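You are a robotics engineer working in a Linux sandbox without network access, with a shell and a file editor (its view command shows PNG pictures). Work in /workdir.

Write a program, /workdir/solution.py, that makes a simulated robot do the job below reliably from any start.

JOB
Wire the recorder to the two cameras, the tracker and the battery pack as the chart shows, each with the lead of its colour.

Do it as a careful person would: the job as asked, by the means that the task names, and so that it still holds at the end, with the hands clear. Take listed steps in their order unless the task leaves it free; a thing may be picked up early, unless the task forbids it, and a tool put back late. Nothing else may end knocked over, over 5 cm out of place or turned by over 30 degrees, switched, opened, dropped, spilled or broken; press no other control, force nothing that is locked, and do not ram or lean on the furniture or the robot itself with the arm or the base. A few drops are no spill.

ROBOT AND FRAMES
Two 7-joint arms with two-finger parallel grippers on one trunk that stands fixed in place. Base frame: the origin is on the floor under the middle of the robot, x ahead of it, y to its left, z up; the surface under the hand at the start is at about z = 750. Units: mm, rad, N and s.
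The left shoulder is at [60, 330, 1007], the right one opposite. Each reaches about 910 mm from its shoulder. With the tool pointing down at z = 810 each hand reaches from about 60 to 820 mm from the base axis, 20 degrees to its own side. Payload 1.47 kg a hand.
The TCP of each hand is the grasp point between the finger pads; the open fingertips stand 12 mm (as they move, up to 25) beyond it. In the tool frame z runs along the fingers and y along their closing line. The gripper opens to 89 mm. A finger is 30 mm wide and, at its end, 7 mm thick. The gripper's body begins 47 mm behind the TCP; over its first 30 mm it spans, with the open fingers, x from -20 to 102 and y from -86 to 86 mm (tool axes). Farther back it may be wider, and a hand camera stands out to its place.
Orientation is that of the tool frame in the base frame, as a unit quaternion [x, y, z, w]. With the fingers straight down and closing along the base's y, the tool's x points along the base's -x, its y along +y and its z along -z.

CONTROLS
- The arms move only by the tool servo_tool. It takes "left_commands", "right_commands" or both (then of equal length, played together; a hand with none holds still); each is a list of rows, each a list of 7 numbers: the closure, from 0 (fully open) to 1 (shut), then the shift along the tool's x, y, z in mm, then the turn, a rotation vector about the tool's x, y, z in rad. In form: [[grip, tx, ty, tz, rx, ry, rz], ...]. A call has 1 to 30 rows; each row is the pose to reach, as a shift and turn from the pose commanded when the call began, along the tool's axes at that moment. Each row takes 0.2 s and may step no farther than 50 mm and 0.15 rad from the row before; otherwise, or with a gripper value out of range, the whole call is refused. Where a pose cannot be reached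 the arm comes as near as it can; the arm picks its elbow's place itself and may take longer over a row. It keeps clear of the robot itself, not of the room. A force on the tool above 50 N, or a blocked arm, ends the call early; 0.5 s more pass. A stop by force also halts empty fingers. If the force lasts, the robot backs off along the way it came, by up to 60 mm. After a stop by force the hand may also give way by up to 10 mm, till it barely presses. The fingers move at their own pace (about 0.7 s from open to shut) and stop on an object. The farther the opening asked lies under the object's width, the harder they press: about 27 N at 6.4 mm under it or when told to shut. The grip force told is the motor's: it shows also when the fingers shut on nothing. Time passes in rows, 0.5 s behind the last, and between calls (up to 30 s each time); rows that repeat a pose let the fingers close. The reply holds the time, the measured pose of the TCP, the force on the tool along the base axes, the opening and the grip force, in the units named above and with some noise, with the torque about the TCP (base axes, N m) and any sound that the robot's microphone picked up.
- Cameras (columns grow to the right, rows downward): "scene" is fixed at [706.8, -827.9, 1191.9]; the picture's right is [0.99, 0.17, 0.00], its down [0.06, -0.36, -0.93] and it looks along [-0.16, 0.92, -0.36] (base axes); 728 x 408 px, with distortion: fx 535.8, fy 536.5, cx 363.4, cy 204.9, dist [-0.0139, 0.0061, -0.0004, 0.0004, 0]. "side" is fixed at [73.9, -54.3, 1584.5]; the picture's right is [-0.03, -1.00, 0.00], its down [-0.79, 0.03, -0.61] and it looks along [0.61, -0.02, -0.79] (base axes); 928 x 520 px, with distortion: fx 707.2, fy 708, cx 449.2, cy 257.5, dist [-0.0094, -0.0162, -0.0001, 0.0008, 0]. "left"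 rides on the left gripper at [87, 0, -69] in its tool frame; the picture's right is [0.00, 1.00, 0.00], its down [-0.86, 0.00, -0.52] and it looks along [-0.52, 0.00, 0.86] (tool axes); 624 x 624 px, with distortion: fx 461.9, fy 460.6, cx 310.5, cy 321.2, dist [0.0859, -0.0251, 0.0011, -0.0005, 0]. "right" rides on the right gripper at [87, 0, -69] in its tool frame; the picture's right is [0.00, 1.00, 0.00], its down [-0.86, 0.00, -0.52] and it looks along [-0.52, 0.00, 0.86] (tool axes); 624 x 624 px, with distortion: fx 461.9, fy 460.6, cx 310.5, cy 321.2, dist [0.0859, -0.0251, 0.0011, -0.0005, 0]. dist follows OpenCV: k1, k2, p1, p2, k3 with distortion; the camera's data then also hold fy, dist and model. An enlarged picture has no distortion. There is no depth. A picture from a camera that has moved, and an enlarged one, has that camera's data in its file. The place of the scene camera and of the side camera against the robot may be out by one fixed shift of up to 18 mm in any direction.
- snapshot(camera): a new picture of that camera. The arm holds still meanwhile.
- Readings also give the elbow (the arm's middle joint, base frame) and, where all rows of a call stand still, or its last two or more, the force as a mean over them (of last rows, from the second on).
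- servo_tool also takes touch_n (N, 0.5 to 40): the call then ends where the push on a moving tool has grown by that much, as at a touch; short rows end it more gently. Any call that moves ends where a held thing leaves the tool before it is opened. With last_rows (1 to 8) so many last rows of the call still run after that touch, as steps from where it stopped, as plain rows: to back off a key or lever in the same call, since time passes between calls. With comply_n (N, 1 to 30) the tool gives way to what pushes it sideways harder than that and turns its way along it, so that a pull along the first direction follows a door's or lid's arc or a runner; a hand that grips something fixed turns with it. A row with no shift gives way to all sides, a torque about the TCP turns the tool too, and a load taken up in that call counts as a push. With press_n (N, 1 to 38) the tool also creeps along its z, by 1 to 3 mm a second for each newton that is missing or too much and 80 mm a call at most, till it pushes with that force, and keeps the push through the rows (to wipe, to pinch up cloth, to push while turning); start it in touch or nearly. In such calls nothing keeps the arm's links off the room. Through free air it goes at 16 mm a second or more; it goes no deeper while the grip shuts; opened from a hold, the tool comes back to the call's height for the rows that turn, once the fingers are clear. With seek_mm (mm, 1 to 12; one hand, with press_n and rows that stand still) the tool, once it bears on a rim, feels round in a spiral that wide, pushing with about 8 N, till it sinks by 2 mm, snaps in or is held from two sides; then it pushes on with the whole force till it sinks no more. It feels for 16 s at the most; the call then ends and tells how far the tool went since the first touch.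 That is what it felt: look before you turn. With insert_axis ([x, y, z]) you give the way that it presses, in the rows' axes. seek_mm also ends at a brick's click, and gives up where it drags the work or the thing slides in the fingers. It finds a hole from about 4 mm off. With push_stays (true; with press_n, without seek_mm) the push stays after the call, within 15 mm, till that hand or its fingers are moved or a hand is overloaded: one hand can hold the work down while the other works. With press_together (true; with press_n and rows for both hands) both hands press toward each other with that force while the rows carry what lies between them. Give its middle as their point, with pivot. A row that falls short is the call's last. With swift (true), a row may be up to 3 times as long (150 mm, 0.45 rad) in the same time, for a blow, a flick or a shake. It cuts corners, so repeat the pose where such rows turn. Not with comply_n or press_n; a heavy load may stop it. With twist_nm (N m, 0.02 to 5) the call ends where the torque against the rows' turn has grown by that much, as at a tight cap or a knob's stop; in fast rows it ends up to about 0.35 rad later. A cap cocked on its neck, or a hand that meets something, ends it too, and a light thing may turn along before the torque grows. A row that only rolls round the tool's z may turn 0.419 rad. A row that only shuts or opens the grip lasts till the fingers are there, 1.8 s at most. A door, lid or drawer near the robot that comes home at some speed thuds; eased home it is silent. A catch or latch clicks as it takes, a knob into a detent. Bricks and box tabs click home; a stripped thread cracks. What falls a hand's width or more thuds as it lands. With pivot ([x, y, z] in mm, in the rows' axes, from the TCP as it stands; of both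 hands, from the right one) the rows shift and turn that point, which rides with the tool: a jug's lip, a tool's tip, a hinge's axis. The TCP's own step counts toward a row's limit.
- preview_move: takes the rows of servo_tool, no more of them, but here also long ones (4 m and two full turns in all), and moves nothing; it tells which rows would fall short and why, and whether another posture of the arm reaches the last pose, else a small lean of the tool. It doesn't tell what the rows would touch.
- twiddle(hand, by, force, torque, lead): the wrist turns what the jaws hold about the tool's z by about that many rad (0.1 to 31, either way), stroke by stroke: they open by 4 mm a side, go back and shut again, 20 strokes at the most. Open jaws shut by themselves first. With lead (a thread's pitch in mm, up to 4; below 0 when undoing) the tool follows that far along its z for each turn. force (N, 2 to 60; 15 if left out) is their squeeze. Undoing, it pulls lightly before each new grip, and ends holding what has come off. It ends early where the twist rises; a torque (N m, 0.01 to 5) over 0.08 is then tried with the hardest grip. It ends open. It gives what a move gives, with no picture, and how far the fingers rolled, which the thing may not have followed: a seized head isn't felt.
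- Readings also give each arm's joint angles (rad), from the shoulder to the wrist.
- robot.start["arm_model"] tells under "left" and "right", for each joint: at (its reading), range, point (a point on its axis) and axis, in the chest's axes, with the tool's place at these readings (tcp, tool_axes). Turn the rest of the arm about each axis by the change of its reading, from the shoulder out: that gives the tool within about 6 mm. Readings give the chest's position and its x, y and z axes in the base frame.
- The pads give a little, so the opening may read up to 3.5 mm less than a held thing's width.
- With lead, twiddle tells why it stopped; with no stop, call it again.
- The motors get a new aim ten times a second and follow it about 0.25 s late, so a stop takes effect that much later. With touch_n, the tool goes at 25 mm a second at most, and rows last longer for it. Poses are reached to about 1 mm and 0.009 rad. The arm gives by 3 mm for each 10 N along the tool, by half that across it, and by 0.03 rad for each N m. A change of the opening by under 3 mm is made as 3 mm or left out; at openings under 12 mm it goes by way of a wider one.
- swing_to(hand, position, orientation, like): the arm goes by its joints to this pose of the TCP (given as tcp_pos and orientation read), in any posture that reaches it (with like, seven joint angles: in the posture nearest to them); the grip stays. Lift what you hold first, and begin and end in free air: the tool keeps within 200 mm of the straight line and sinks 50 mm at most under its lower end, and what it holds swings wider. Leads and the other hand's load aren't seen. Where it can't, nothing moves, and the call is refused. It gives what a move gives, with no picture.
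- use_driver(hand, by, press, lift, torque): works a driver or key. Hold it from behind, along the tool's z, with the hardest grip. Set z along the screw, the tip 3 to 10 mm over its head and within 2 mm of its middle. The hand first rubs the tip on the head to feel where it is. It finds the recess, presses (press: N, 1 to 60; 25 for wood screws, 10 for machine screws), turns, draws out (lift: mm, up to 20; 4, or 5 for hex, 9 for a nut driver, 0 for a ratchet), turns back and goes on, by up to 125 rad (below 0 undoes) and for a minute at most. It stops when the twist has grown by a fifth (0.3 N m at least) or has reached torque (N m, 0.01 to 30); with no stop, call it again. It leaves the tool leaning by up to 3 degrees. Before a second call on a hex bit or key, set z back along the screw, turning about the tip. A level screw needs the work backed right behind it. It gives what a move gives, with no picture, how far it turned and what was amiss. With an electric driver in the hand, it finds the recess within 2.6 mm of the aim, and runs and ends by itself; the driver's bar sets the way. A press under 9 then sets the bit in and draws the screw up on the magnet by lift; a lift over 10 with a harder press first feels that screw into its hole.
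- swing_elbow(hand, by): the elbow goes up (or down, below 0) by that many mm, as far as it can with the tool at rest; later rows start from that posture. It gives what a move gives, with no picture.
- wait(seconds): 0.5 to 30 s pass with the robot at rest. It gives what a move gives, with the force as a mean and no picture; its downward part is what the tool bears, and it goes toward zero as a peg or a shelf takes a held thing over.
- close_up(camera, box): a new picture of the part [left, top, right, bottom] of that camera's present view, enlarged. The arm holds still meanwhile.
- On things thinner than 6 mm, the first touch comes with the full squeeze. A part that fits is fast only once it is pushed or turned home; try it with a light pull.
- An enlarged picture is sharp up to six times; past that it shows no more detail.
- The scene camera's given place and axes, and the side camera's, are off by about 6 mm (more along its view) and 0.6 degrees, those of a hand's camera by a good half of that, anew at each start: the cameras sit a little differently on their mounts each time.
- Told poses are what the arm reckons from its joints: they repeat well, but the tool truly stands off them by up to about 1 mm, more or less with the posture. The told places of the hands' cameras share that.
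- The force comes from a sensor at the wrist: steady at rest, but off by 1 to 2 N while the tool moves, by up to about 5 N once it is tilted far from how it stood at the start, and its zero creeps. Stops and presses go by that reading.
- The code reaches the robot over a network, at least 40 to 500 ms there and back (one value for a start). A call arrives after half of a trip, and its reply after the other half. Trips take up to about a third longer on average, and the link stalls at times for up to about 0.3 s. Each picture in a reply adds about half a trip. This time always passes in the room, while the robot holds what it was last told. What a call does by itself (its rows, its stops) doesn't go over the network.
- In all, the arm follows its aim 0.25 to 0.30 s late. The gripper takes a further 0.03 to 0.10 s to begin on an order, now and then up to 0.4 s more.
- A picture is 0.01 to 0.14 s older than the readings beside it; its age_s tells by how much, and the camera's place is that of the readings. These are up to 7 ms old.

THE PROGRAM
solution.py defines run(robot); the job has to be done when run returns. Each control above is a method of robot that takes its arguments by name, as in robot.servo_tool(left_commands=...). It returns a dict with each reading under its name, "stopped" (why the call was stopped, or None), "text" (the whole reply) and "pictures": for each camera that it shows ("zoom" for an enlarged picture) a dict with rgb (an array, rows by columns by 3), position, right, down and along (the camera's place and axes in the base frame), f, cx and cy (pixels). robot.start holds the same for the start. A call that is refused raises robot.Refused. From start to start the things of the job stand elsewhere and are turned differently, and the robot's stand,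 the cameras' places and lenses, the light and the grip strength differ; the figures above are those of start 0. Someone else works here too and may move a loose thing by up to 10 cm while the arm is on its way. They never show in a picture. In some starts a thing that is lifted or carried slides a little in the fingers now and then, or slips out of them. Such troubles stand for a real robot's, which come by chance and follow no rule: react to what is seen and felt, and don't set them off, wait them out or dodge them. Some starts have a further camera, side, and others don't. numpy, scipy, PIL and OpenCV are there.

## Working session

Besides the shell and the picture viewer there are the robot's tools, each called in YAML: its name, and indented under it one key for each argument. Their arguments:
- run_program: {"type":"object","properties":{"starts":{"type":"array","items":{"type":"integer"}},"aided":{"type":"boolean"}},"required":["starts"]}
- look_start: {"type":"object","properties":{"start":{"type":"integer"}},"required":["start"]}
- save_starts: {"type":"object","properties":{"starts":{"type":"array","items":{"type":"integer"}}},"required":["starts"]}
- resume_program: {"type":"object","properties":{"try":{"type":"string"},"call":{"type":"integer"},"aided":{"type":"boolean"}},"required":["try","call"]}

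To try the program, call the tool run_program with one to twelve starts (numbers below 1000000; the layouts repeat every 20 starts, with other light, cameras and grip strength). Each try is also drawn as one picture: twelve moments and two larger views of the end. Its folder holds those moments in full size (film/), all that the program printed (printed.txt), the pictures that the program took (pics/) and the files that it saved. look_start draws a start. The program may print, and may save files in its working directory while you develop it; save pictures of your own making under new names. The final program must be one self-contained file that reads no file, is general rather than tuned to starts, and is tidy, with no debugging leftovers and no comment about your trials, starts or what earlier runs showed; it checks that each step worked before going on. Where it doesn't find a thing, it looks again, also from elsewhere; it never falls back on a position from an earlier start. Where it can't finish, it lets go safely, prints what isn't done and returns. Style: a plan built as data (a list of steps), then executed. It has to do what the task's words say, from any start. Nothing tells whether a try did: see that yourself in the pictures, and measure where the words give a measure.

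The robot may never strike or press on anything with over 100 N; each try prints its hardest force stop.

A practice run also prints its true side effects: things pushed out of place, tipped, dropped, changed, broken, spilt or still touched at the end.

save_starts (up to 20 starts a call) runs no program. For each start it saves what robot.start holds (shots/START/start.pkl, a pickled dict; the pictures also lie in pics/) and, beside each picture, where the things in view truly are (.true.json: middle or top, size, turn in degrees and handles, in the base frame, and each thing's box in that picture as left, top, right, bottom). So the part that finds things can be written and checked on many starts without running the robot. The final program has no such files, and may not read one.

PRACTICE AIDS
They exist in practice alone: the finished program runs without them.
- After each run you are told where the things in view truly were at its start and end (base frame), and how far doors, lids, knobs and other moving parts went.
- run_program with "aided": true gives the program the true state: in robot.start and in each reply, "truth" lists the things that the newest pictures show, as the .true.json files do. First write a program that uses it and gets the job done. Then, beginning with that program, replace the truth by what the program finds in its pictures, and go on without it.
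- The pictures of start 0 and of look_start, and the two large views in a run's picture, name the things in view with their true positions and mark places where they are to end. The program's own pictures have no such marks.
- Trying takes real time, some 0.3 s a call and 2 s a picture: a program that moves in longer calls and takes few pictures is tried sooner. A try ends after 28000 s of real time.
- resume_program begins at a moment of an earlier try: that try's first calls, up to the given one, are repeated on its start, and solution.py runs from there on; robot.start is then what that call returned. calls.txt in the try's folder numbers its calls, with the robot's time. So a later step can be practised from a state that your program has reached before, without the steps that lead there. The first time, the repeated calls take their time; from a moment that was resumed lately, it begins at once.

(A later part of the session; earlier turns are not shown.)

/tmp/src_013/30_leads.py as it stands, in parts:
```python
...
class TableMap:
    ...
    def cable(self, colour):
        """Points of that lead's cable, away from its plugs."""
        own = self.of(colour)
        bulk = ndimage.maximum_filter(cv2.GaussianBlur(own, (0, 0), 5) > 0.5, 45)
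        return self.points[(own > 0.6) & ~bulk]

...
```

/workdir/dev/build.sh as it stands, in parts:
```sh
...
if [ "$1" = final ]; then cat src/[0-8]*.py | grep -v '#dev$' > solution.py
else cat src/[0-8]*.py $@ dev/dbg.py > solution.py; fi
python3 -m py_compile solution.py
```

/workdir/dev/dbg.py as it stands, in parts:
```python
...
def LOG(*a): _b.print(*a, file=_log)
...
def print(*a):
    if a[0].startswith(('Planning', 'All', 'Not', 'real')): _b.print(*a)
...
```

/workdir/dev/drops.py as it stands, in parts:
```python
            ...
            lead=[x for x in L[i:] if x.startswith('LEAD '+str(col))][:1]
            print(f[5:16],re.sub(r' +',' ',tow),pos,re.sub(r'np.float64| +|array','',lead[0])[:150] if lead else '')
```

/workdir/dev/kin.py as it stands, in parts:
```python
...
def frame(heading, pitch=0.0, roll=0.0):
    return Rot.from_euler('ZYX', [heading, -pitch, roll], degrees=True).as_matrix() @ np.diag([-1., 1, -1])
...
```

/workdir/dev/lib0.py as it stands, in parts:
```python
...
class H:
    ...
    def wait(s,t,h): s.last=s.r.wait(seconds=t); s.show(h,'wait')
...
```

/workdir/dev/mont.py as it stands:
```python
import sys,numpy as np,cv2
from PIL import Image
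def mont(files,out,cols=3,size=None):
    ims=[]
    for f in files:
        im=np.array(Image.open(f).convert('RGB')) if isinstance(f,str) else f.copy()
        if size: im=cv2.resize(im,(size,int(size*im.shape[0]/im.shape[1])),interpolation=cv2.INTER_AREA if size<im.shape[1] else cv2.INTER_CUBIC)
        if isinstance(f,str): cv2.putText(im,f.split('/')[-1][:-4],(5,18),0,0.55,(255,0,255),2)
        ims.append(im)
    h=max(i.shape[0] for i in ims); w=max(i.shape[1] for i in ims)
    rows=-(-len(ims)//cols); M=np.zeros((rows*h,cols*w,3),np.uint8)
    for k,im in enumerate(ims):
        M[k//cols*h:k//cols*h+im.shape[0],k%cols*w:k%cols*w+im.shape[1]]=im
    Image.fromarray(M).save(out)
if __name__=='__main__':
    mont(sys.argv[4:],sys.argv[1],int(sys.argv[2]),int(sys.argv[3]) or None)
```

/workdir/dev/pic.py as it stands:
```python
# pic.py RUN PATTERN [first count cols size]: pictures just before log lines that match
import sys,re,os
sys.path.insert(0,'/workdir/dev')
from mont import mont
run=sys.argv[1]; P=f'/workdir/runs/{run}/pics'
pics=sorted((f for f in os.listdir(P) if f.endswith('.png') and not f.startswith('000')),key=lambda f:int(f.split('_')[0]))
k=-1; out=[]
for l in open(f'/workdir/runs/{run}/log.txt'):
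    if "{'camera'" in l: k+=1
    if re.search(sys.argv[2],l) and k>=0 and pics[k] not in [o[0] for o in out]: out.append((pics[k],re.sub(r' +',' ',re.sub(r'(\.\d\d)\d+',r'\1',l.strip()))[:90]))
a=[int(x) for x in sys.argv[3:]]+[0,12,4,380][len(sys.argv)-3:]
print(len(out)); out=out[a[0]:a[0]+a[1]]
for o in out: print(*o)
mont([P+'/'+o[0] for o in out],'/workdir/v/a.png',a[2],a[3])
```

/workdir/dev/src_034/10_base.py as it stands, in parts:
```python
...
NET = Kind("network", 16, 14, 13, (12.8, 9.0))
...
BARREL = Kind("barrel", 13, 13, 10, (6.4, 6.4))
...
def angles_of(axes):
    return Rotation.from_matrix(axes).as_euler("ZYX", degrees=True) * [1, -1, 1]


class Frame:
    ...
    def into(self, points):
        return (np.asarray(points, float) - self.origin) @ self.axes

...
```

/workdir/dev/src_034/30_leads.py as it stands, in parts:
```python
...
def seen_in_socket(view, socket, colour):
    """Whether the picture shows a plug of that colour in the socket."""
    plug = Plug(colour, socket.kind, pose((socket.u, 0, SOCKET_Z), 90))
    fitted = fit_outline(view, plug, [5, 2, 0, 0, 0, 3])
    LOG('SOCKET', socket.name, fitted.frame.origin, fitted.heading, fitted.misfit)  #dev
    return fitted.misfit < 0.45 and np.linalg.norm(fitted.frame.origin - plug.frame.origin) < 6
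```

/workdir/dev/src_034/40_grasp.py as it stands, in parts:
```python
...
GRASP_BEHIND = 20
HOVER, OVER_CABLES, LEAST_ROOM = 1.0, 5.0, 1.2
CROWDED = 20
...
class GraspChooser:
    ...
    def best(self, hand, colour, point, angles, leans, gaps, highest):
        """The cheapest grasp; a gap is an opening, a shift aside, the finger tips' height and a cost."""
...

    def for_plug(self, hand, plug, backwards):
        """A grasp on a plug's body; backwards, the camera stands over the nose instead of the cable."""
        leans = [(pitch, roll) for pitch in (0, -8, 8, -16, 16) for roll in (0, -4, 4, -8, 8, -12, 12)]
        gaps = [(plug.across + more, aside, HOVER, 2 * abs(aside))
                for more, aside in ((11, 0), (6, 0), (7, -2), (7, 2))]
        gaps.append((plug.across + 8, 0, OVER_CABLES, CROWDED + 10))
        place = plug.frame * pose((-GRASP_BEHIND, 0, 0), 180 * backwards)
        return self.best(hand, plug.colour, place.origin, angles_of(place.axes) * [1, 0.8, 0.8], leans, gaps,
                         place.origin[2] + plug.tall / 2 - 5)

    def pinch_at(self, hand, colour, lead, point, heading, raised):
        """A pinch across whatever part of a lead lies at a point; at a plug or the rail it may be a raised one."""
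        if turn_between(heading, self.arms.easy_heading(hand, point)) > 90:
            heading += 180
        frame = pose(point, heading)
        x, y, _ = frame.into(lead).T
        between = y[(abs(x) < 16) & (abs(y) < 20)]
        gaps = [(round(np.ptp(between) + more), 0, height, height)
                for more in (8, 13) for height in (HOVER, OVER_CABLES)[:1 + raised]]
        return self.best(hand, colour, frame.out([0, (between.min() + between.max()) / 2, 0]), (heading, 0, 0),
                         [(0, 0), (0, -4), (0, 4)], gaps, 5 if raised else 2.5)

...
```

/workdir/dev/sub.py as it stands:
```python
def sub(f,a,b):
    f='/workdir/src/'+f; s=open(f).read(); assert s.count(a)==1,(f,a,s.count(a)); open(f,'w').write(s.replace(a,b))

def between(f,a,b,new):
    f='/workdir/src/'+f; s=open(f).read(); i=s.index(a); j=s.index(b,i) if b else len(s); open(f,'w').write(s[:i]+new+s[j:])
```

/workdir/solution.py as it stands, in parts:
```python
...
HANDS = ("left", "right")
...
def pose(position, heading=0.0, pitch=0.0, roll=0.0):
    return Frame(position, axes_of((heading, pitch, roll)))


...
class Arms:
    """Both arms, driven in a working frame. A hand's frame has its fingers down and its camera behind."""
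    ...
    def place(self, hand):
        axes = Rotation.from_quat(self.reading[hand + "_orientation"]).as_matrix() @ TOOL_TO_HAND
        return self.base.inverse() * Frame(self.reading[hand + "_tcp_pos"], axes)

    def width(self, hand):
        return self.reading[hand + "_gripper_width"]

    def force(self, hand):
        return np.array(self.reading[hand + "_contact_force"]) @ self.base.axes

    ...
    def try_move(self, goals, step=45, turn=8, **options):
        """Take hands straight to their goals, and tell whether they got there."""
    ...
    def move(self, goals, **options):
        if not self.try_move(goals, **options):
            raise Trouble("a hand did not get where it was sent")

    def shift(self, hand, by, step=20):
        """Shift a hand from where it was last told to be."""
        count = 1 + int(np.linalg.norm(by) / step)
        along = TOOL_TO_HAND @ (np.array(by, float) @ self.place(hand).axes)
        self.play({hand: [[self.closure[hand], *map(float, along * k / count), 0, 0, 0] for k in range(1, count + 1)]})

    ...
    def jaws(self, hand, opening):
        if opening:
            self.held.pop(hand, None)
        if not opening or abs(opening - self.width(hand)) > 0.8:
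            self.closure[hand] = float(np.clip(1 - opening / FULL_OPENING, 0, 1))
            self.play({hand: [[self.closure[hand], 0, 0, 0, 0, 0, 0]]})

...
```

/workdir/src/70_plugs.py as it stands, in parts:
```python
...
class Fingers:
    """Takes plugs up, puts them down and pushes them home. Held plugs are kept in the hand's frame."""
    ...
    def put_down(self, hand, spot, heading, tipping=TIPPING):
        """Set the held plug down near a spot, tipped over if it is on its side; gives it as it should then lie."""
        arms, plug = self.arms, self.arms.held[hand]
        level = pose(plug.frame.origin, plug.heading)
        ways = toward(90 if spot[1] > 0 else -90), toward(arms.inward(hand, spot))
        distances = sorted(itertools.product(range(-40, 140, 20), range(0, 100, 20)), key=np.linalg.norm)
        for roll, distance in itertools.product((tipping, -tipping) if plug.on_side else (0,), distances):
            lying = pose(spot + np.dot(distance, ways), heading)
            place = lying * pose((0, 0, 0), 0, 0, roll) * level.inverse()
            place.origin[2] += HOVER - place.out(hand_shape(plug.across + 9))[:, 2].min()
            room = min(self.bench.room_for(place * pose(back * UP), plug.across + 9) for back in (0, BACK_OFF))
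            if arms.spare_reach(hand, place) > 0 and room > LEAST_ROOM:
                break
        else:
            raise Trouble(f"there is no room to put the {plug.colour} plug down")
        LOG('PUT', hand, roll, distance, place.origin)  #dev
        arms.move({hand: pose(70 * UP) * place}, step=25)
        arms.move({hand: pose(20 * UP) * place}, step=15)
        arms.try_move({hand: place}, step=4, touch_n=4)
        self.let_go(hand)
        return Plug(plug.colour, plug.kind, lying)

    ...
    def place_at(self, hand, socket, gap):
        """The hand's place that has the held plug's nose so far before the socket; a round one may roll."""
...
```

```bash
cd /workdir; F='s/np.float64//g; s/([0-9]\.[0-9]{2})[0-9]+/\1/g; s/  */ /g; s/ q\[[^]]*\]//g; s/ e\[[^]]*\]//g'; sed -n 400,545p runs/037_start269/log.txt | sed -E "$F" | grep -v "^PUSH" | sed -E 's/stopped in row.*/STOP/' | cut -c1-230 | sed -n 20,110p
```

```text
294 look_from<hover_over<look_at_plug {'camera': 'right'}
SEEN green barrel False [204.45 169.61 6.5 ] [-25. -0. 0.] 0.07
502s 295 try_move<look_from<hover_over | R [204.1 169.1 136.1] [154.3 -0.2 0.1] F[0.3 0.1 -0.5] w34.9/0
503s 296 rest<look_from<hover_over {'seconds': 0.5} | L [-42.9 289.5 210.2] [154.8 -0.2 -0.1] F[0.1 0.3 -0.1] w13.0/28 | R [204.1 169.1 135.8] [154.3 -0.2 0.1] F[0.3 0.0 -0.5] w34.9/0
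297 look_from<hover_over<look_at_plug {'camera': 'right'}
SEEN green barrel False [204.83 169.47 6.5 ] [-25. -0. 0.] 0.07
GRASP [199.42 172.05 25.7 ] [154.53 -0. 0. ] 24 -7.19
505s 298 jaws<close_on<pick | R [204.1 169.1 135.9] [154.3 -0.2 0.1] F[0.4 0.4 -0.4] w23.8/0
506s 299 try_move<move<close_on | R [199.5 173.5 103.2] [154.8 -0.2 -0.1] F[0.6 0.7 0.3] w23.8/0
510s 300 try_move<close_on<pick {'touch_n': 5} | R [197.1 171.5 27.9] [154.8 0.3 0.1] F[0.4 0.3 -0.5] w23.8/0
511s 301 try_move<close_on<pick {'touch_n': 5} | R [199.0 172.3 30.6] [154.3 -0.2 0.1] F[0.5 0.1 -0.5] w23.8/0
512s 302 try_move<close_on<pick {'touch_n': 5} | R [198.3 172.5 26.0] [154.8 0.3 0.1] F[0.4 0.1 -0.3] w23.8/0
513s 303 jaws<close_on<pick | R [198.5 172.5 26.1] [154.8 0.3 0.1] F[0.4 0.4 -0.4] w13.3/28
515s 304 try_move<move<pick | R [199.0 171.7 100.5] [154.8 0.3 0.2] F[0.8 0.2 -1.0] w13.3/28
305 look_in_hand<sits_well<take {'camera': 'right', 'box': [183, 300, 428, 545]}
GRIP right barrel 13.3 [-20.3 0. -19.58] 1.6 0.12 [180. 0.35 0.11]
STEP carry it over the rail
517s 306 try_move<move<carry | L [-87.7 278.7 220.7] [154.2 0.2 0.1] F[0.1 0.0 -0.3] w13.0/28 | R [190.1 142.3 219.8] [153.8 -0.1 -0.1] F[0.1 0.3 -1.1] w13.3/28
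521s 307 try_move<move<carry | L [63.3 -70.1 220.5] [179.8 -0.2 -0.1] F[0.1 -0.1 -0.1] w13.3/28 | R [375.1 -68.2 220.0] [-179.9 -0.4 -0.3] F[0.4 0.1 -0.4] w13.0/28
525s 308 try_move<move<carry | L [99.8 -69.5 160.1] [90.3 -0.2 0.2] F[0.0 0.0 -0.2] w13.3/28 | R [339.6 -70.1 159.9] [-90.0 -0.0 -0.1] F[0.5 0.4 -0.8] w13.3/28
528s 309 try_move<move<carry | L [280.2 -55.5 110.3] [88.3 -7.8 -12.5] F[0.1 0.2 0.0] w13.3/28 | R [524.4 -59.0 119.4] [-90.0 -0.0 -0.1] F[0.4 0.1 -0.8] w13.3/28
STEP plug it into the recorder POWER socket
529s 310 try_move<move<find_socket | L [279.9 -50.8 90.2] [88.3 -8.0 -11.8] F[0.1 0.1 -0.2] w13.3/28
311 look_in_hand<follow_slide<find_socket {'camera': 'left', 'box': [164, 325, 435, 595]}
SLIDE left [ 0.71 0.05 -0.75 -1.56 0.6 ] 0.1 
PUT left 0 (0, 40) [245.04 -73.34 25.7 ]
531s 312 try_move<move<put_down | L [244.2 -72.7 95.1] [90.2 -0.2 0.1] F[-0.0 0.3 -0.3] w13.3/28
533s 313 try_move<move<put_down | L [244.8 -74.5 46.4] [89.7 -0.1 -0.1] F[0.8 -1.6 0.8] w13.3/28
535s 314 try_move<put_down<put_before {'touch_n': 4} | L [245.0 -71.5 30.1] [90.3 0.4 -0.4] F[0.5 0.2 1.5] w13.3/28 || STOP
536s 315 jaws<let_go<put_down | L [245.2 -71.5 29.9] [90.2 0.2 -0.2] F[1.2 1.1 1.8] w22.0/0
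537s 316 shift<let_go<put_down | L [244.9 -72.1 54.3] [90.2 -0.0 -0.1] F[0.1 0.4 -0.3] w22.0/0
538s 317 shift<let_go<put_down | L [244.1 -72.5 104.3] [90.2 0.0 -0.3] F[0.1 0.1 -0.1] w22.0/0
540s 318 jaws<hover_over<look_at_plug | L [244.1 -72.4 104.4] [90.2 0.0 -0.3] F[-0.1 0.1 -0.2] w34.9/0
540s 319 try_move<look_from<hover_over | L [235.0 -65.5 133.5] [90.0 -0.0 0.0] F[-0.1 0.2 -0.7] w34.9/0
542s 320 rest<look_from<hover_over {'seconds': 0.5} | L [235.5 -65.7 134.1] [90.2 -0.0 -0.1] F[0.3 0.1 -0.2] w34.9/0 | R [524.0 -58.4 119.4] [-90.0 -0.0 -0.1] F[0.2 -0.1 -0.4] w13.0/28
321 look_from<hover_over<look_at_plug {'camera': 'left'}
SEEN green barrel False [248.25 -68.25 6.5 ] [112. -0. 0.] 0.14
GRASP [249.16 -70.56 31.55] [111.52 -8. -0. ] 21 28.5
544s 322 jaws<close_on<pick | L [235.5 -65.7 134.2] [90.2 -0.0 -0.1] F[-0.1 0.1 -0.1] w20.9/0
545s 323 try_move<move<close_on | L [244.6 -60.6 105.8] [111.8 -7.7 0.2] F[-0.0 0.3 -0.1] w20.9/0
549s 324 try_move<close_on<pick {'touch_n': 5} | L [247.6 -69.5 36.6] [111.1 -8.0 -0.1] F[0.1 0.4 0.6] w20.9/0
550s 325 try_move<close_on<pick {'touch_n': 5} | L [248.8 -70.1 32.0] [111.6 -8.0 -0.1] F[0.2 0.9 0.9] w20.9/0
556s 326 jaws<close_on<pick | L [248.8 -70.1 31.6] [111.6 -8.0 -0.1] F[0.4 0.9 0.9] w13.7/28
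557s 327 try_move<move<pick | L [245.5 -60.5 105.7] [111.7 -8.1 0.4] F[0.3 0.4 -0.6] w13.3/28
328 look_in_hand<sits_well<take {'camera': 'left', 'box': [168, 313, 432, 577]}
GRIP left barrel 13.3 [ 19.84 0. -22.66] 2.7 0.17 [0. 8.01 0.09]
560s 329 try_move<move<find_socket | L [279.9 -50.2 94.8] [88.3 -7.7 -12.3] F[-0.1 0.1 -0.3] w13.3/28
330 look_in_hand<follow_slide<find_socket {'camera': 'left', 'box': [168, 313, 432, 577]}
SLIDE left [ 2.13 0.13 -0.38 -4.32 3.82] 0.11 taken
562s 331 try_move<find_socket<plug_in | L [279.6 -43.7 58.3] [89.7 -3.5 -10.1] F[0.4 0.1 -0.2] w13.3/28
563s 332 shift<push_in<find_socket | L [280.7 -41.3 58.5] [89.7 -3.5 -10.1] F[0.0 0.0 -0.1] w13.3/28
564s 333 shift<push_in<find_socket | L [280.7 -39.1 58.5] [89.7 -3.5 -10.1] F[-0.1 -0.1 -0.1] w13.3/28
565s 334 shift<push_in<find_socket | L [280.5 -36.8 59.2] [89.7 -3.5 -10.1] F[0.1 0.1 -0.2] w13.3/28
566s 335 shift<push_in<find_socket | L [280.4 -34.0 58.8] [89.7 -3.5 -10.2] F[0.1 0.1 -0.4] w13.3/28
567s 336 shift<push_in<find_socket | L [280.2 -31.6 59.0] [89.7 -3.5 -10.1] F[-0.3 0.1 -0.3] w13.3/28
568s 337 shift<push_in<find_socket | L [280.9 -28.8 59.2] [89.7 -3.5 -10.1] F[0.1 0.0 -0.3] w13.3/28
569s 338 shift<push_in<find_socket | L [280.9 -27.4 58.2] [89.6 -3.6 -10.2] F[0.6 -2.3 -1.1] w13.3/28
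570s 339 shift<push_in<find_socket | L [280.8 -26.5 58.4] [89.4 -3.8 -10.2] F[2.3 -4.2 -2.1] w13.3/28
570s 340 shift<push_in<find_socket | L [280.9 -25.9 58.4] [89.4 -3.9 -10.1] F[0.0 -5.8 -0.5] w13.3/28
571s 341 shift<push_in<find_socket | L [280.7 -25.5 58.4] [89.3 -4.0 -10.1] F[1.3 -7.5 -1.0] w13.3/28
572s 342 shift<push_in<find_socket | L [280.6 -24.0 58.6] [89.3 -4.2 -10.2] F[1.6 -8.7 -0.8] w13.3/28
573s 343 shift<push_in<find_socket | L [280.5 -23.7 58.6] [89.0 -4.2 -10.2] F[0.7 -10.3 -0.8] w13.3/28
574s 344 shift<push_in<find_socket | L [280.7 -23.1 58.7] [88.9 -4.4 -10.2] F[1.2 -12.4 -1.1] w13.3/28
575s 345 shift<push_in<find_socket | L [280.6 -22.6 58.8] [88.8 -4.6 -10.2] F[1.3 -14.1 -1.2] w13.3/28
576s 346 shift<push_in<find_socket | L [280.8 -18.7 58.5] [89.0 -4.3 -10.1] F[0.3 -13.3 -0.2] w13.3/28 || heard: snap
577s 347 shift<push_in<find_socket | L [281.1 -19.2 58.1] [89.8 -3.3 -10.2] F[1.8 2.2 -0.6] w13.3/28
END True True [285.59 10.97 35.08] [ 1.42 2.12 -0.4 ]
578s 348 shift<push_in<find_socket | L [281.1 -19.2 58.1] [89.8 -3.3 -10.1] F[-0.5 2.6 0.3] w13.3/28
578s 349 shift<push_in<find_socket | L [281.1 -19.2 58.1] [89.7 -3.4 -10.1] F[-0.2 0.9 0.2] w13.3/28
580s 350 jaws<let_go<plug_in | L [281.0 -19.2 58.1] [89.7 -3.4 -10.1] F[-0.1 -0.3 -0.2] w22.0/0
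581s 351 shift<let_go<plug_in | L [276.3 -17.4 83.3] [89.7 -3.5 -10.2] F[0.1 0.1 -0.3] w22.0/0
582s 352 shift<let_go<plug_in | L [276.5 -18.2 133.2] [89.7 -3.4 -10.1] F[0.0 -0.4 -0.3] w22.0/0
586s 353 try_move<park<plug_in | L [-140.7 41.9 259.1] [175.1 -0.2 0.1] F[0.6 0.5 0.1] w22.0/0
STEP plug it into the battery socket
587s 354 try_move<move<find_socket | R [449.9 -53.7 90.1] [-90.0 0.4 -0.0] F[0.6 -0.1 -0.4] w13.0/28
355 look_in_hand<follow_slide<find_socket {'camera': 'right', 'box': [183, 300, 428, 545]}
SLIDE right [-0.44 0.22 0.92 6.39 -0.68] 0.1 taken
590s 356 try_move<find_socket<plug_in | R [449.0 -42.1 56.7] [-90.0 7.0 -0.3] F[0.1 -0.1 -0.7] w13.0/28
591s 357 shift<push_in<find_socket | R [449.2 -39.5 56.8] [-90.0 7.0 -0.3] F[0.5 -0.2 -0.4] w13.0/28
592s 358 shift<push_in<find_socket | R [450.6 -36.8 58.3] [-90.0 7.0 -0.3] F[0.6 0.0 -0.2] w13.0/28
592s 359 shift<push_in<find_socket | R [449.4 -34.2 56.7] [-90.0 7.0 -0.3] F[0.3 0.0 -0.5] w13.0/28
593s 360 shift<push_in<find_socket | R [449.6 -31.9 57.9] [-90.0 7.0 -0.3] F[0.6 -0.1 -0.6] w13.0/28
594s 361 shift<push_in<find_socket | R [449.7 -29.1 58.2] [-90.0 7.0 -0.3] F[0.6 -0.3 -0.3] w13.0/28
595s 362 shift<push_in<find_socket | R [449.8 -26.7 56.8] [-90.0 7.0 -0.3] F[0.6 -0.1 -0.5] w13.0/28
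596s 363 shift<push_in<find_socket | R [450.2 -25.5 56.9] [-90.0 7.2 -0.4] F[0.3 -2.3 -1.7] w13.0/29
597s 364 shift<push_in<find_socket | R [449.9 -24.0 56.9] [-90.0 7.3 -0.3] F[-0.3 -4.8 -0.7] w13.0/28
598s 365 shift<push_in<find_socket | R [450.4 -23.5 57.0] [-90.0 7.5 -0.5] F[-2.9 -8.7 0.3] w13.0/28
599s 366 shift<push_in<find_socket | R [450.0 -22.1 57.0] [-90.1 7.7 -0.5] F[-2.4 -9.3 -0.3] w13.0/27
600s 367 shift<push_in<find_socket | R [449.9 -21.1 57.2] [-90.1 7.9 -0.5] F[-2.6 -12.4 0.6] w13.0/28
601s 368 shift<push_in<find_socket | R [449.7 -19.1 57.2] [-90.2 7.9 -0.5] F[0.1 -9.1 -1.2] w13.0/28
602s 369 shift<push_in<find_socket | R [450.0 -16.5 57.2] [-90.2 7.9 -0.4] F[-1.9 -12.7 0.5] w13.0/28 || heard: snap
```

```bash
cd /workdir; F='s/np.float64//g; s/([0-9]\.[0-9]{2})[0-9]+/\1/g; s/  */ /g; s/ q\[[^]]*\]//g; s/ e\[[^]]*\]//g'; grep -nE "^SOCKET (recorder POWER|battery)|TROUBLE|STEP plug|^END|^LEAD green" runs/037_start265/log.txt | sed -E "$F" | head -24 | cut -c1-200
```

```text
55:LEAD green [('barrel', array([107., 87., 6.]), -134, False, (0.11)), ('barrel', array([453., 165., 6.]), 6, False, (0.08))] {'yellow': 169}
102:STEP plug it into the tracker socket
134:END True True [-0.76 11.06 35.27] [-2.47 4.6 0.7 ]
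141:STEP plug it into the recorder NET socket
173:END True True [164.53 12.33 36.13] [ 0.85 7.78 -4.7 ]
203:LEAD green [('barrel', array([107., 87., 6.]), -134, False, (0.11)), ('barrel', array([453., 165., 6.]), 6, False, (0.08))] {}
243:LEAD green [('barrel', array([ 91., 167., 6.]), -166, False, (0.08)), ('barrel', array([454., 165., 6.]), 7, False, (0.08))] {}
295:STEP plug it into the recorder POWER socket
331:END True True [284.41 9.13 35.88] [0.21 2.47 0.3 ]
338:STEP plug it into the battery socket
368:END True True [449.2 8.6 35.21] [ 3.11 4.67 -4.6 ]
395:SOCKET recorder POWER [284.4 5.65 35. ] 91.02 0.19
396:SOCKET battery [449.82 6. 35. ] 88.92 0.25
400:LEAD green [('barrel', array([459., -6., 6.]), 88, False, (0.18))] {}
402:TROUBLE a plug is no longer in its socket
421:SOCKET recorder POWER [283.96 5.19 35. ] 91.18 0.19
425:LEAD green [('barrel', array([459., -7., 6.]), 89, False, (0.19))] {}
471:STEP plug it into the camera B socket
501:END True True [84.06 5.29 35.38] [-1.2 3.75 0.3 ]
507:STEP plug it into the recorder CAM B socket
535:END True True [244.51 8.77 35.85] [ 1.56 4.95 -3.8 ]
561:SOCKET recorder POWER [284.54 5.74 35. ] 91.28 0.19
567:LEAD green [('barrel', array([459., -6., 6.]), 88, False, (0.19))] {}
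611:STEP plug it into the recorder CAM A socket
```

```bash
cd /workdir; python3 dev/pic.py 037_start269 "^(311|321|328|330) look" 0 4 2 620; grep -h "^PUT" -B3 runs/03[237]*/log.txt | grep -E "^(PUT|SLIDE|GRIP|END)" | sed -E 's/np.float64//g; s/([0-9]\.[0-9]{2})[0-9]+/\1/g; s/  */ /g' | cut -c1-120
```

```text
4
352_zoom.png 311 look_in_hand<follow_slide<find_socket {'camera': 'left', 'box': [164, 325, 435, 595]}
362_left.png 321 look_from<hover_over<look_at_plug {'camera': 'left'}
370_zoom.png 328 look_in_hand<sits_well<take {'camera': 'left', 'box': [168, 313, 432, 577]}
372_zoom.png 330 look_in_hand<follow_slide<find_socket {'camera': 'left', 'box': [168, 313, 432, 577]}
SLIDE left [ 0.2 0.24 -0.01 -1.94 -0.78] 0.11 
PUT left 0 (0, 0) [205. -53.37 25.7 ]
SLIDE left [-4.12 1.09 0.94 -9.27 0.69] 0.32 taken
PUT left 0 (0, 0) [ 85. -47.08 25.7 ]
SLIDE left [-1.82 -0.45 0.3 1.16 0.99] 0.13 
PUT left 0 (0, 0) [205. -54.04 25.7 ]
SLIDE left [-1.49 -0.14 -0.17 -0.94 -0.45] 0.11 
PUT left 0 (0, 0) [205. -53.22 25.7 ]
SLIDE right [-0.22 0.33 -0.25 -0.89 -1.65] 0.12 
PUT right 0 (0, 0) [450. -54.43 25.7 ]
SLIDE left [-0.14 0.06 -0.38 -2.29 0.07] 0.12 
PUT left 0 (0, 0) [205. -73.88 25.7 ]
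SLIDE left [ 0.71 0.2 2.09 9.65 -0.17] 0.13 taken
PUT left 0 (0, 0) [ -0. -78.37 25.7 ]
SLIDE left [-2.63 -0.33 0.99 5.84 -0.32] 0.12 taken
PUT left 0 (0, 0) [205. -70.79 25.7 ]
SLIDE left [ 0.71 0.05 -0.75 -1.56 0.6 ] 0.1 
PUT left 0 (0, 40) [245.04 -73.34 25.7 ]
```

View /workdir/v/a.png

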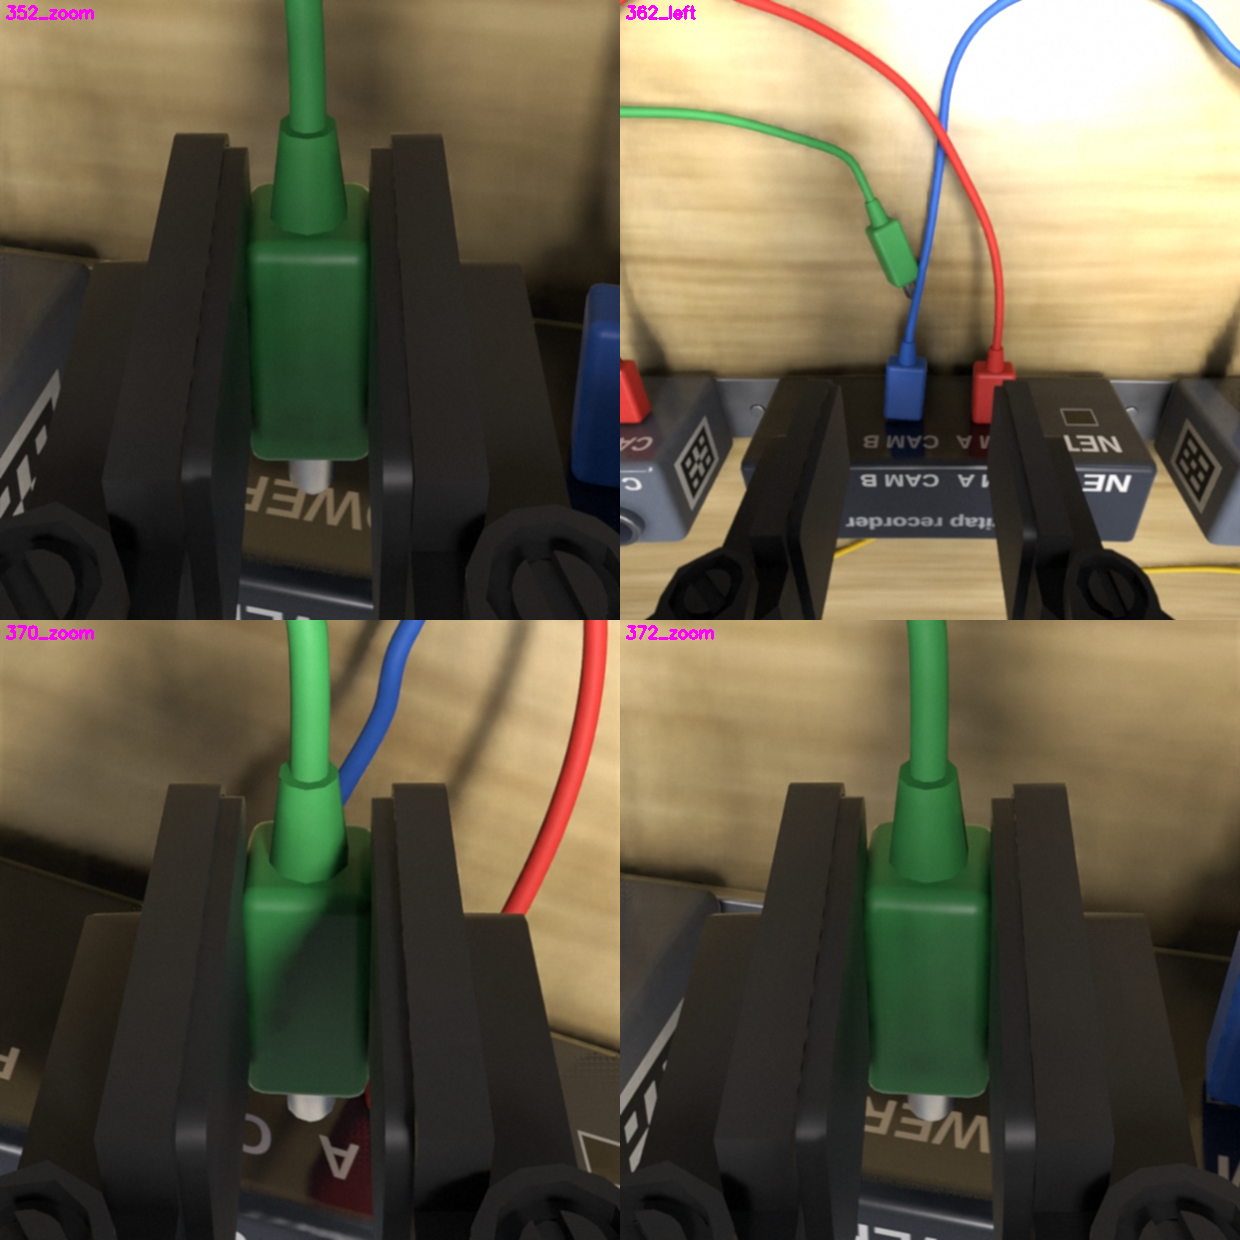

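```bash
cd /workdir; python3 - <<'E'
import glob,re
F=lambda x: re.sub(r' +',' ',re.sub(r'(\.\d)\d+',r'\1',re.sub(r' [qe]\[[^]]*\]','',x)))
for f in sorted(glob.glob('runs/03[237]*/log.txt')):
    L=open(f).read().split('\n')
    for i,l in enumerate(L):
        if l.startswith("PUT"):
            hand=l.split()[1]
            j=max(k for k in range(i) if L[k].startswith('GRIP '+hand))
            g=max(k for k in range(j) if L[k].startswith('GRASP'))
            s=max(k for k in range(g) if L[k].startswith('SEEN'))
            print(f[5:17],F(L[s])[:70],'|',F(L[g]),'\n   ',F(L[j]),'|',F(L[i-1])[:60],'|',F(l))
E
grep -h "^GRASP" runs/03[237]*/log.txt | sed -E 's/[][]/ /g' | awk '{printf "%d %d\n", ($6>0?$6+0.5:$6-0.5), ($7>0?$7+0.5:$7-0.5)}' | sort | uniq -c | sort -rn | head -20; tail -3 runs/037_start269/calls.txt
```

```text
032_start211 SEEN red USB-A False [-22.1 109.0 5.5 ] [176. -0. 0.] 0.0 | GRASP [-23.3 109.1 28.8] [176.1 -16. 0. ] 28 6.2 
    GRIP left USB-A 16.8 [ 19.3 -0. -19. ] 0.6 0.1 [ 0. 15.9 0. ] | SLIDE left [ 0.2 0.2 -0.0 -1.9 -0.7] 0.1  | PUT left 0 (0, 0) [205. -53.3 25.7 ]
032_start219 SEEN blue USB-C False [ 88.3 244.9 5. ] [172. -0. 0.] 0.1 | GRASP [ 95.2 242. 27.5] [172.0 8. 0. ] 21 3.0 
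    GRIP left USB-C 13.9 [ 19.9 -0. -25.8 ] -0.6 0.3 [ 0. -7.8 -0.1] | SLIDE left [-4.1 1.0 0.9 -9.2 0.6] 0.3 taken | PUT left 0 (0, 0) [ 85. -47.0 25.7 ]
033_start223 SEEN red USB-A False [ 16.6 110.4 5.5 ] [173. -0. 0.] 0.0 | GRASP [ 19.0 111.8 28.7] [172.8 -8. 4. ] 23 13.9 
    GRIP left USB-A 17.2 [ 20.0 -0. -20.5] -1.6 0.1 [ 0. 7.8 -4.0] | SLIDE left [-1.8 -0.4 0.3 1.1 0.9] 0.1  | PUT left 0 (0, 0) [205. -54.0 25.7 ]
033_start225 SEEN red USB-A False [-23.5 111.4 5.5 ] [176. -0. 0.] 0.0 | GRASP [-24.7 111.5 28.8] [176.1 -16. 0. ] 28 1.9 
    GRIP left USB-A 16.6 [ 19.2 -0. -18.9] -1.1 0.1 [-0. 16.0 -0.0] | SLIDE left [-1.4 -0.1 -0.1 -0.9 -0.4] 0.1  | PUT left 0 (0, 0) [205. -53.2 25.7 ]
033_start229 SEEN green barrel False [205.4 148.1 6.5 ] [-21. -0. 0.] 0.0 | GRASP [202.6 149.2 27.5] [159.3 8. 0. ] 24 -2.3 
    GRIP right barrel 13.3 [-19.4 0. -18.5] -0.1 0.1 [180. 8.1 0.2] | SLIDE right [-0.2 0.3 -0.2 -0.8 -1.6] 0.1  | PUT right 0 (0, 0) [450. -54.4 25.7 ]
037_start263 SEEN red USB-A False [ 17.2 108.9 5.5 ] [173. -0. 0.] 0.0 | GRASP [ 19.7 110.2 28.7] [172.9 -8. 4. ] 23 17.4 
    GRIP left USB-A 17.2 [ 19.8 0. -20.1] 0.3 0.1 [-0. 8.1 -3.8] | SLIDE left [-0.1 0.0 -0.3 -2.2 0.0] 0.1  | PUT left 0 (0, 0) [205. -73.8 25.7 ]
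037_start266 SEEN yellow network False [-20.6 159.3 7. ] [164. -0. 0.] 0.1 | GRASP [-13.4 157.2 25.7 ] [164.1 -0. 0. ] 27 -8.1 
    GRIP left network 16.0 [ 19.4 0. -18.6] 0.2 0.1 [0. 0.1 0.0] | SLIDE left [ 0.7 0.2 2.0 9.6 -0.1] 0.1 taken | PUT left 0 (0, 0) [ -0. -78.3 25.7 ]
037_start268 SEEN red USB-A False [ 81.8 123.1 5.5 ] [172. -0. 0.] 0.0 | GRASP [ 87.3 122.3 25.7 ] [172.1 -0. 0. ] 28 -8.4 
    GRIP left USB-A 16.8 [ 19.3 -0. -20.1] -2.6 0.1 [0. 0.0 0.1] | SLIDE left [-2.6 -0.3 0.9 5.8 -0.3] 0.1 taken | PUT left 0 (0, 0) [205. -70.7 25.7 ]
037_start269 SEEN green barrel False [107.4 157.4 6.5 ] [-178. -0. 0.] 0.0 | GRASP [110.4 157.5 27.5] [-177.9 -8. 0. ] 24 -2.3 
    GRIP left barrel 13.0 [ 20.0 0. -17.9] 0.4 0.1 [0. 8.2 0.0] | SLIDE left [ 0.7 0.0 -0.7 -1.5 0.6 ] 0.1  | PUT left 0 (0, 40) [245.0 -73.3 25.7 ]
    254 0 0
      5 -16 0
      4 8 0
      4 16 0
      4 -8 4
      3 0 -4
      2 8 4
      2 -8 0
      1 8 -4
      1 -8 -4
      1 -4 7
514 811.0 s wait
515 811.2 s snapshot
516 815.6 s servo_tool
```

```bash
cd /workdir; cat src/[0-8]*.py | grep -v '#dev$' > solution.py; cat >> solution.py <<'E'


def run(robot):
    r = robot.wait(seconds=0.5)
    arms = Arms.__new__(Arms)
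    arms.robot, arms.reading, arms.base, arms.held = robot, r, pose((399.3, 24.2, 750), -45), {}
    arms.closure = {h: 0.0 for h in HANDS}
    arms.shoulders = {"left": np.array([60, 330, 1007.]), "right": np.array([60, -330, 1007.])}
    np.set_printoptions(precision=1, suppress=True)
    def say(t): print(t, arms.place("right").origin, arms.force("right"), arms.width("right"), "snap" in arms.reading["text"])
    arms.jaws("right", 27)
    arms.move({"right": pose((244, -20, 130), -90)})
    arms.try_move({"right": pose((244, -20, 55.5), -90)}, step=5, touch_n=5); say("down")
    arms.jaws("right", 0); say("shut")
    for k in range(3):
        arms.shift("right", (0, -1.5, 0)); say("pull")
    for k in range(10):
        arms.shift("right", (0, 2, 0)); say("push")
        if arms.force("right")[1] < -16: break
E
```

```text
(no output)
```

resume_program:
  try: "037_start269"
  call: 516

```text
start 269: the program ran to its end; ended at 836 s after 15 calls; force stops 0; side effects: wr blue lead a is still touched; picture: runs/038_start269/film.png
truly, at the start (base frame, mm): yellow lead middle [639.0, 25.0, 753.0]; yellow plug middle [787.0, -89.0, 757.0], turned -122.0 degrees; yellow plug middle [497.0, 150.0, 757.0], turned 53.0 degrees; red lead middle [613.0, -93.0, 752.0]; red plug middle [473.0, 36.0, 755.0], turned 47.0 degrees; red plug middle [753.0, -221.0, 755.0], turned -133.0 degrees; blue lead middle [749.0, 4.0, 752.0]; blue plug middle [889.0, -126.0, 755.0], turned -133.0 degrees; blue plug middle [610.0, 132.0, 755.0], turned 47.0 degrees; green lead middle [722.0, -67.0, 753.0]; green plug middle [586.0, 61.0, 757.0], turned 46.0 degrees; green plug middle [852.0, -203.0, 756.0], turned -136.0 degrees
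truly, at the end (base frame, mm): yellow lead middle [385.0, -116.0, 768.0]; yellow plug middle [507.0, -101.0, 787.0], turned -45.0 degrees; yellow plug middle [391.0, 16.0, 786.0], turned -45.0 degrees; red lead middle [528.0, -259.0, 767.0]; red plug middle [534.0, -130.0, 786.0], turned -45.0 degrees; red plug middle [646.0, -245.0, 785.0], turned -45.0 degrees; blue lead middle [445.0, -173.0, 765.0]; blue plug middle [562.0, -159.0, 787.0], turned -45.0 degrees; blue plug middle [448.0, -46.0, 786.0], turned -45.0 degrees; green lead middle [590.0, -320.0, 766.0]; green plug middle [591.0, -187.0, 786.0], turned -45.0 degrees; green plug middle [708.0, -304.0, 786.0], turned -45.0 degrees; camera box middle [785.0, -438.0, 771.0], turned -41.0 degrees; shipping label middle [877.0, -339.0, 825.0], turned -45.0 degrees; label feeder middle [895.0, -321.0, 787.0], turned -45.0 degrees; wiring chart middle [779.0, 178.0, 883.0], turned -42.0 degrees
truly, parts that move: return carton left bottom flap turns from 90 (shut) to 0 (open) degrees: 0 at the start, 0 to 0 on the way, 0 at the end; return carton left wall turns from 90 (shut) to 0 (open) degrees: 2 at the start, 2 to 2 on the way, 2 at the end
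down [243.1 -20.1  56.6] [ 0.7 -0.3 -0.4] 26.6 False
shut [245.2 -19.9  56.5] [ 3.1  1.4 -0.4] 17.3 False
pull [245.2 -19.9  56.5] [ 4.   3.5 -0.4] 17.3 False
pull [245.2 -19.9  56.4] [ 3.7  5.9 -0.5] 17.3 False
pull [244.8 -20.9  56.5] [ 3.6  8.  -0.5] 17.3 False
push [244.8 -20.9  56.6] [ 3.1  4.  -0.4] 17.3 False
push [244.8 -20.8  56.7] [ 2.8 -1.  -0.2] 17.3 False
push [244.8 -20.8  56.7] [ 3.4 -3.4  1. ] 17.3 False
push [244.8 -20.6  56.8] [ 2.5 -8.1  3.1] 17.3 False
push [245.  -18.6  57. ] [ 1.7 -8.6  4. ] 17.3 False
push [245.  -18.5  57. ] [  0.6 -14.1   7.3] 17.3 False
push [245.1 -18.4  57. ] [ -0.1 -19.    9.7] 16.9 False
```

```bash
cd /workdir; cat runs/03[2-7]*/log.txt | grep "^SOCKET" | python3 -c "
import sys,re,numpy as np,collections
U={'tracker':0,'camera B':85,'recorder NET':165,'recorder CAM A':205,'recorder CAM B':245,'recorder POWER':285,'camera A':365,'battery':450}
D=collections.defaultdict(list)
for l in sys.stdin:
    m=re.match(r'SOCKET (.*?) \[(.*?)\] (\S+) (\S+)',l); p=[float(x) for x in m.group(2).split()]
    D[m.group(1)].append((p[0]-U[m.group(1)],p[1],float(m.group(3))-90,float(m.group(4))))
np.set_printoptions(precision=2,suppress=True,linewidth=200)
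for k in U:
    a=np.array(D[k]); print(k,len(a)); print('  ',*[np.percentile(a[:,i],[0,2,50,98,100]) for i in range(4)])
"
```

```text
tracker 237
   [-1.4  -1.26 -0.43  0.23  0.39] [-0.8  -0.49  0.84  1.66  1.93] [0.14 0.24 0.77 2.37 2.67] [0.1  0.1  0.12 0.19 0.27]
camera B 173
   [-0.66 -0.45  0.16  0.92  2.65] [-1.88  0.19  1.83  3.36  3.87] [-3.1  -0.77 -0.31  0.27  0.43] [0.12 0.13 0.17 0.34 0.37]
recorder NET 235
   [-0.7  -0.22  0.58  1.24  1.52] [-1.09 -0.73  1.11  2.41  2.62] [-1.56 -1.51 -0.98  0.91  1.02] [0.12 0.12 0.15 0.18 0.19]
recorder CAM A 192
   [-1.61 -1.47 -0.36  0.31  0.56] [1.43 1.56 2.57 4.11 4.41] [-0.77 -0.52  0.38  1.08  1.3 ] [0.16 0.17 0.19 0.24 0.26]
recorder CAM B 163
   [-1.76 -1.3  -0.04  1.79  2.17] [-0.11  1.78  3.42  5.07  5.69] [-6.74 -0.44  0.9   1.81  2.1 ] [0.21 0.23 0.29 0.32 0.33]
recorder POWER 236
   [-1.05 -0.96  0.36  1.93  2.09] [1.84 2.55 3.71 5.48 5.74] [-0.62 -0.29  0.4   1.46  1.69] [0.17 0.18 0.19 0.21 0.22]
camera A 192
   [-0.66 -0.52  0.81  2.26  2.45] [1.78 2.51 3.71 5.21 5.55] [-0.51 -0.35  0.14  0.68  0.76] [0.17 0.18 0.2  0.22 0.23]
battery 230
   [-1.4  -0.89  0.6   2.64  2.83] [2.73 3.1  4.31 5.21 6.  ] [-2.92 -0.6   0.21  1.14  1.25] [0.24 0.24 0.26 0.28 0.29]
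```

```bash
cd /workdir; python3 - <<'E'
exec(open('/workdir/dev/sub.py').read())
sub('30_leads.py', '''    return fitted.misfit < 0.45 and np.linalg.norm(fitted.frame.origin - plug.frame.origin) < 6''',
'''    along, aside, _ = plug.frame.into(fitted.frame.origin)
    return fitted.misfit < 0.45 and abs(aside) < 5 and -4 < along < 10''')
between('40_grasp.py', '''    def for_plug(self''', '''    def pinch_at(self''', '''    def for_plug(self, hand, plug, backwards):
        """A grasp on a plug's body; backwards, the camera stands over the nose instead of the cable.

        Fingers that lean towards the nose grip further back, so that they keep off the socket's face."""
        gaps = [(plug.across + more, aside, HOVER, 2 * abs(aside))
                for more, aside in ((11, 0), (6, 0), (7, -2), (7, 2))]
        gaps.append((plug.across + 8, 0, OVER_CABLES, CROWDED + 10))
        grasps = []
        for lean in (0, -8, 8, -16, 16):
            place = plug.frame * pose((-GRASP_BEHIND - 0.5 * max(lean, 0), 0, 0), 180 * backwards)
            leans = [(lean if backwards else -lean, roll) for roll in (0, -4, 4, -8, 8, -12, 12)]
            grasps.append(self.best(hand, plug.colour, place.origin, angles_of(place.axes) * [1, 0.8, 0.8], leans, gaps,
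                                    place.origin[2] + plug.tall / 2 - 5))
        return min(filter(None, grasps), key=lambda grasp: grasp.cost, default=None)

''')
sub('70_plugs.py', '''        for roll, distance in itertools.product((tipping, -tipping) if plug.on_side else (0,), distances):
''', '''        upright = [(roll, distance) for distance in distances for roll in ((0, -10) if plug.kind is BARREL else (0,))]
        for roll, distance in itertools.product((tipping, -tipping), distances) if plug.on_side else upright:
''')
s=open('dev/dbg.py').read()
s=s.replace("def run(robot):\n    import os; _todo", '''_find = Fingers.find_socket
def _find_socket(self, hand, socket, fussy):
    import os
    if fussy and 93 <= int(os.getcwd().split('start')[-1]) <= 99:
        self.arms.move({hand: pose((0, 0, 35)) * self.place_at(hand, socket, 24)}, step=25); LOG('FAULT regrip', socket.name)
        return False
    return _find(self, hand, socket, fussy)
Fingers.find_socket = _find_socket
def run(robot):
    import os; _todo''')
open('dev/dbg.py','w').write(s)
E
sed -n 88,108p src/40_grasp.py; dev/build.sh; python3 dev/lint.py | head
```

```text
            if room >= LEAST_ROOM:
                cost += 4 * abs(roll) + 0.6 * abs(pitch) + 3 * max(0.0, 4 - room) - 0.3 * opening
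                grasps.append(Grasp(place, opening, cost + self.crowding(colour, place, opening, height)))
        return min(grasps, key=lambda grasp: grasp.cost, default=None)

    def for_plug(self, hand, plug, backwards):
        """A grasp on a plug's body; backwards, the camera stands over the nose instead of the cable.

        Fingers that lean towards the nose grip further back, so that they keep off the socket's face."""
        gaps = [(plug.across + more, aside, HOVER, 2 * abs(aside))
                for more, aside in ((11, 0), (6, 0), (7, -2), (7, 2))]
        gaps.append((plug.across + 8, 0, OVER_CABLES, CROWDED + 10))
        grasps = []
        for lean in (0, -8, 8, -16, 16):
            place = plug.frame * pose((-GRASP_BEHIND - 0.5 * max(lean, 0), 0, 0), 180 * backwards)
            leans = [(lean if backwards else -lean, roll) for roll in (0, -4, 4, -8, 8, -12, 12)]
            grasps.append(self.best(hand, plug.colour, place.origin, angles_of(place.axes) * [1, 0.8, 0.8], leans, gaps,
                                    place.origin[2] + plug.tall / 2 - 5))
        return min(filter(None, grasps), key=lambda grasp: grasp.cost, default=None)

    def pinch_at(self, hand, colour, lead, point, heading, raised):
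undefined set()
unused ['last'] ['_']
unknown members set()
long [1597, 1600, 1613, 1622, 1623, 1624, 1629, 1652, 1676]
```

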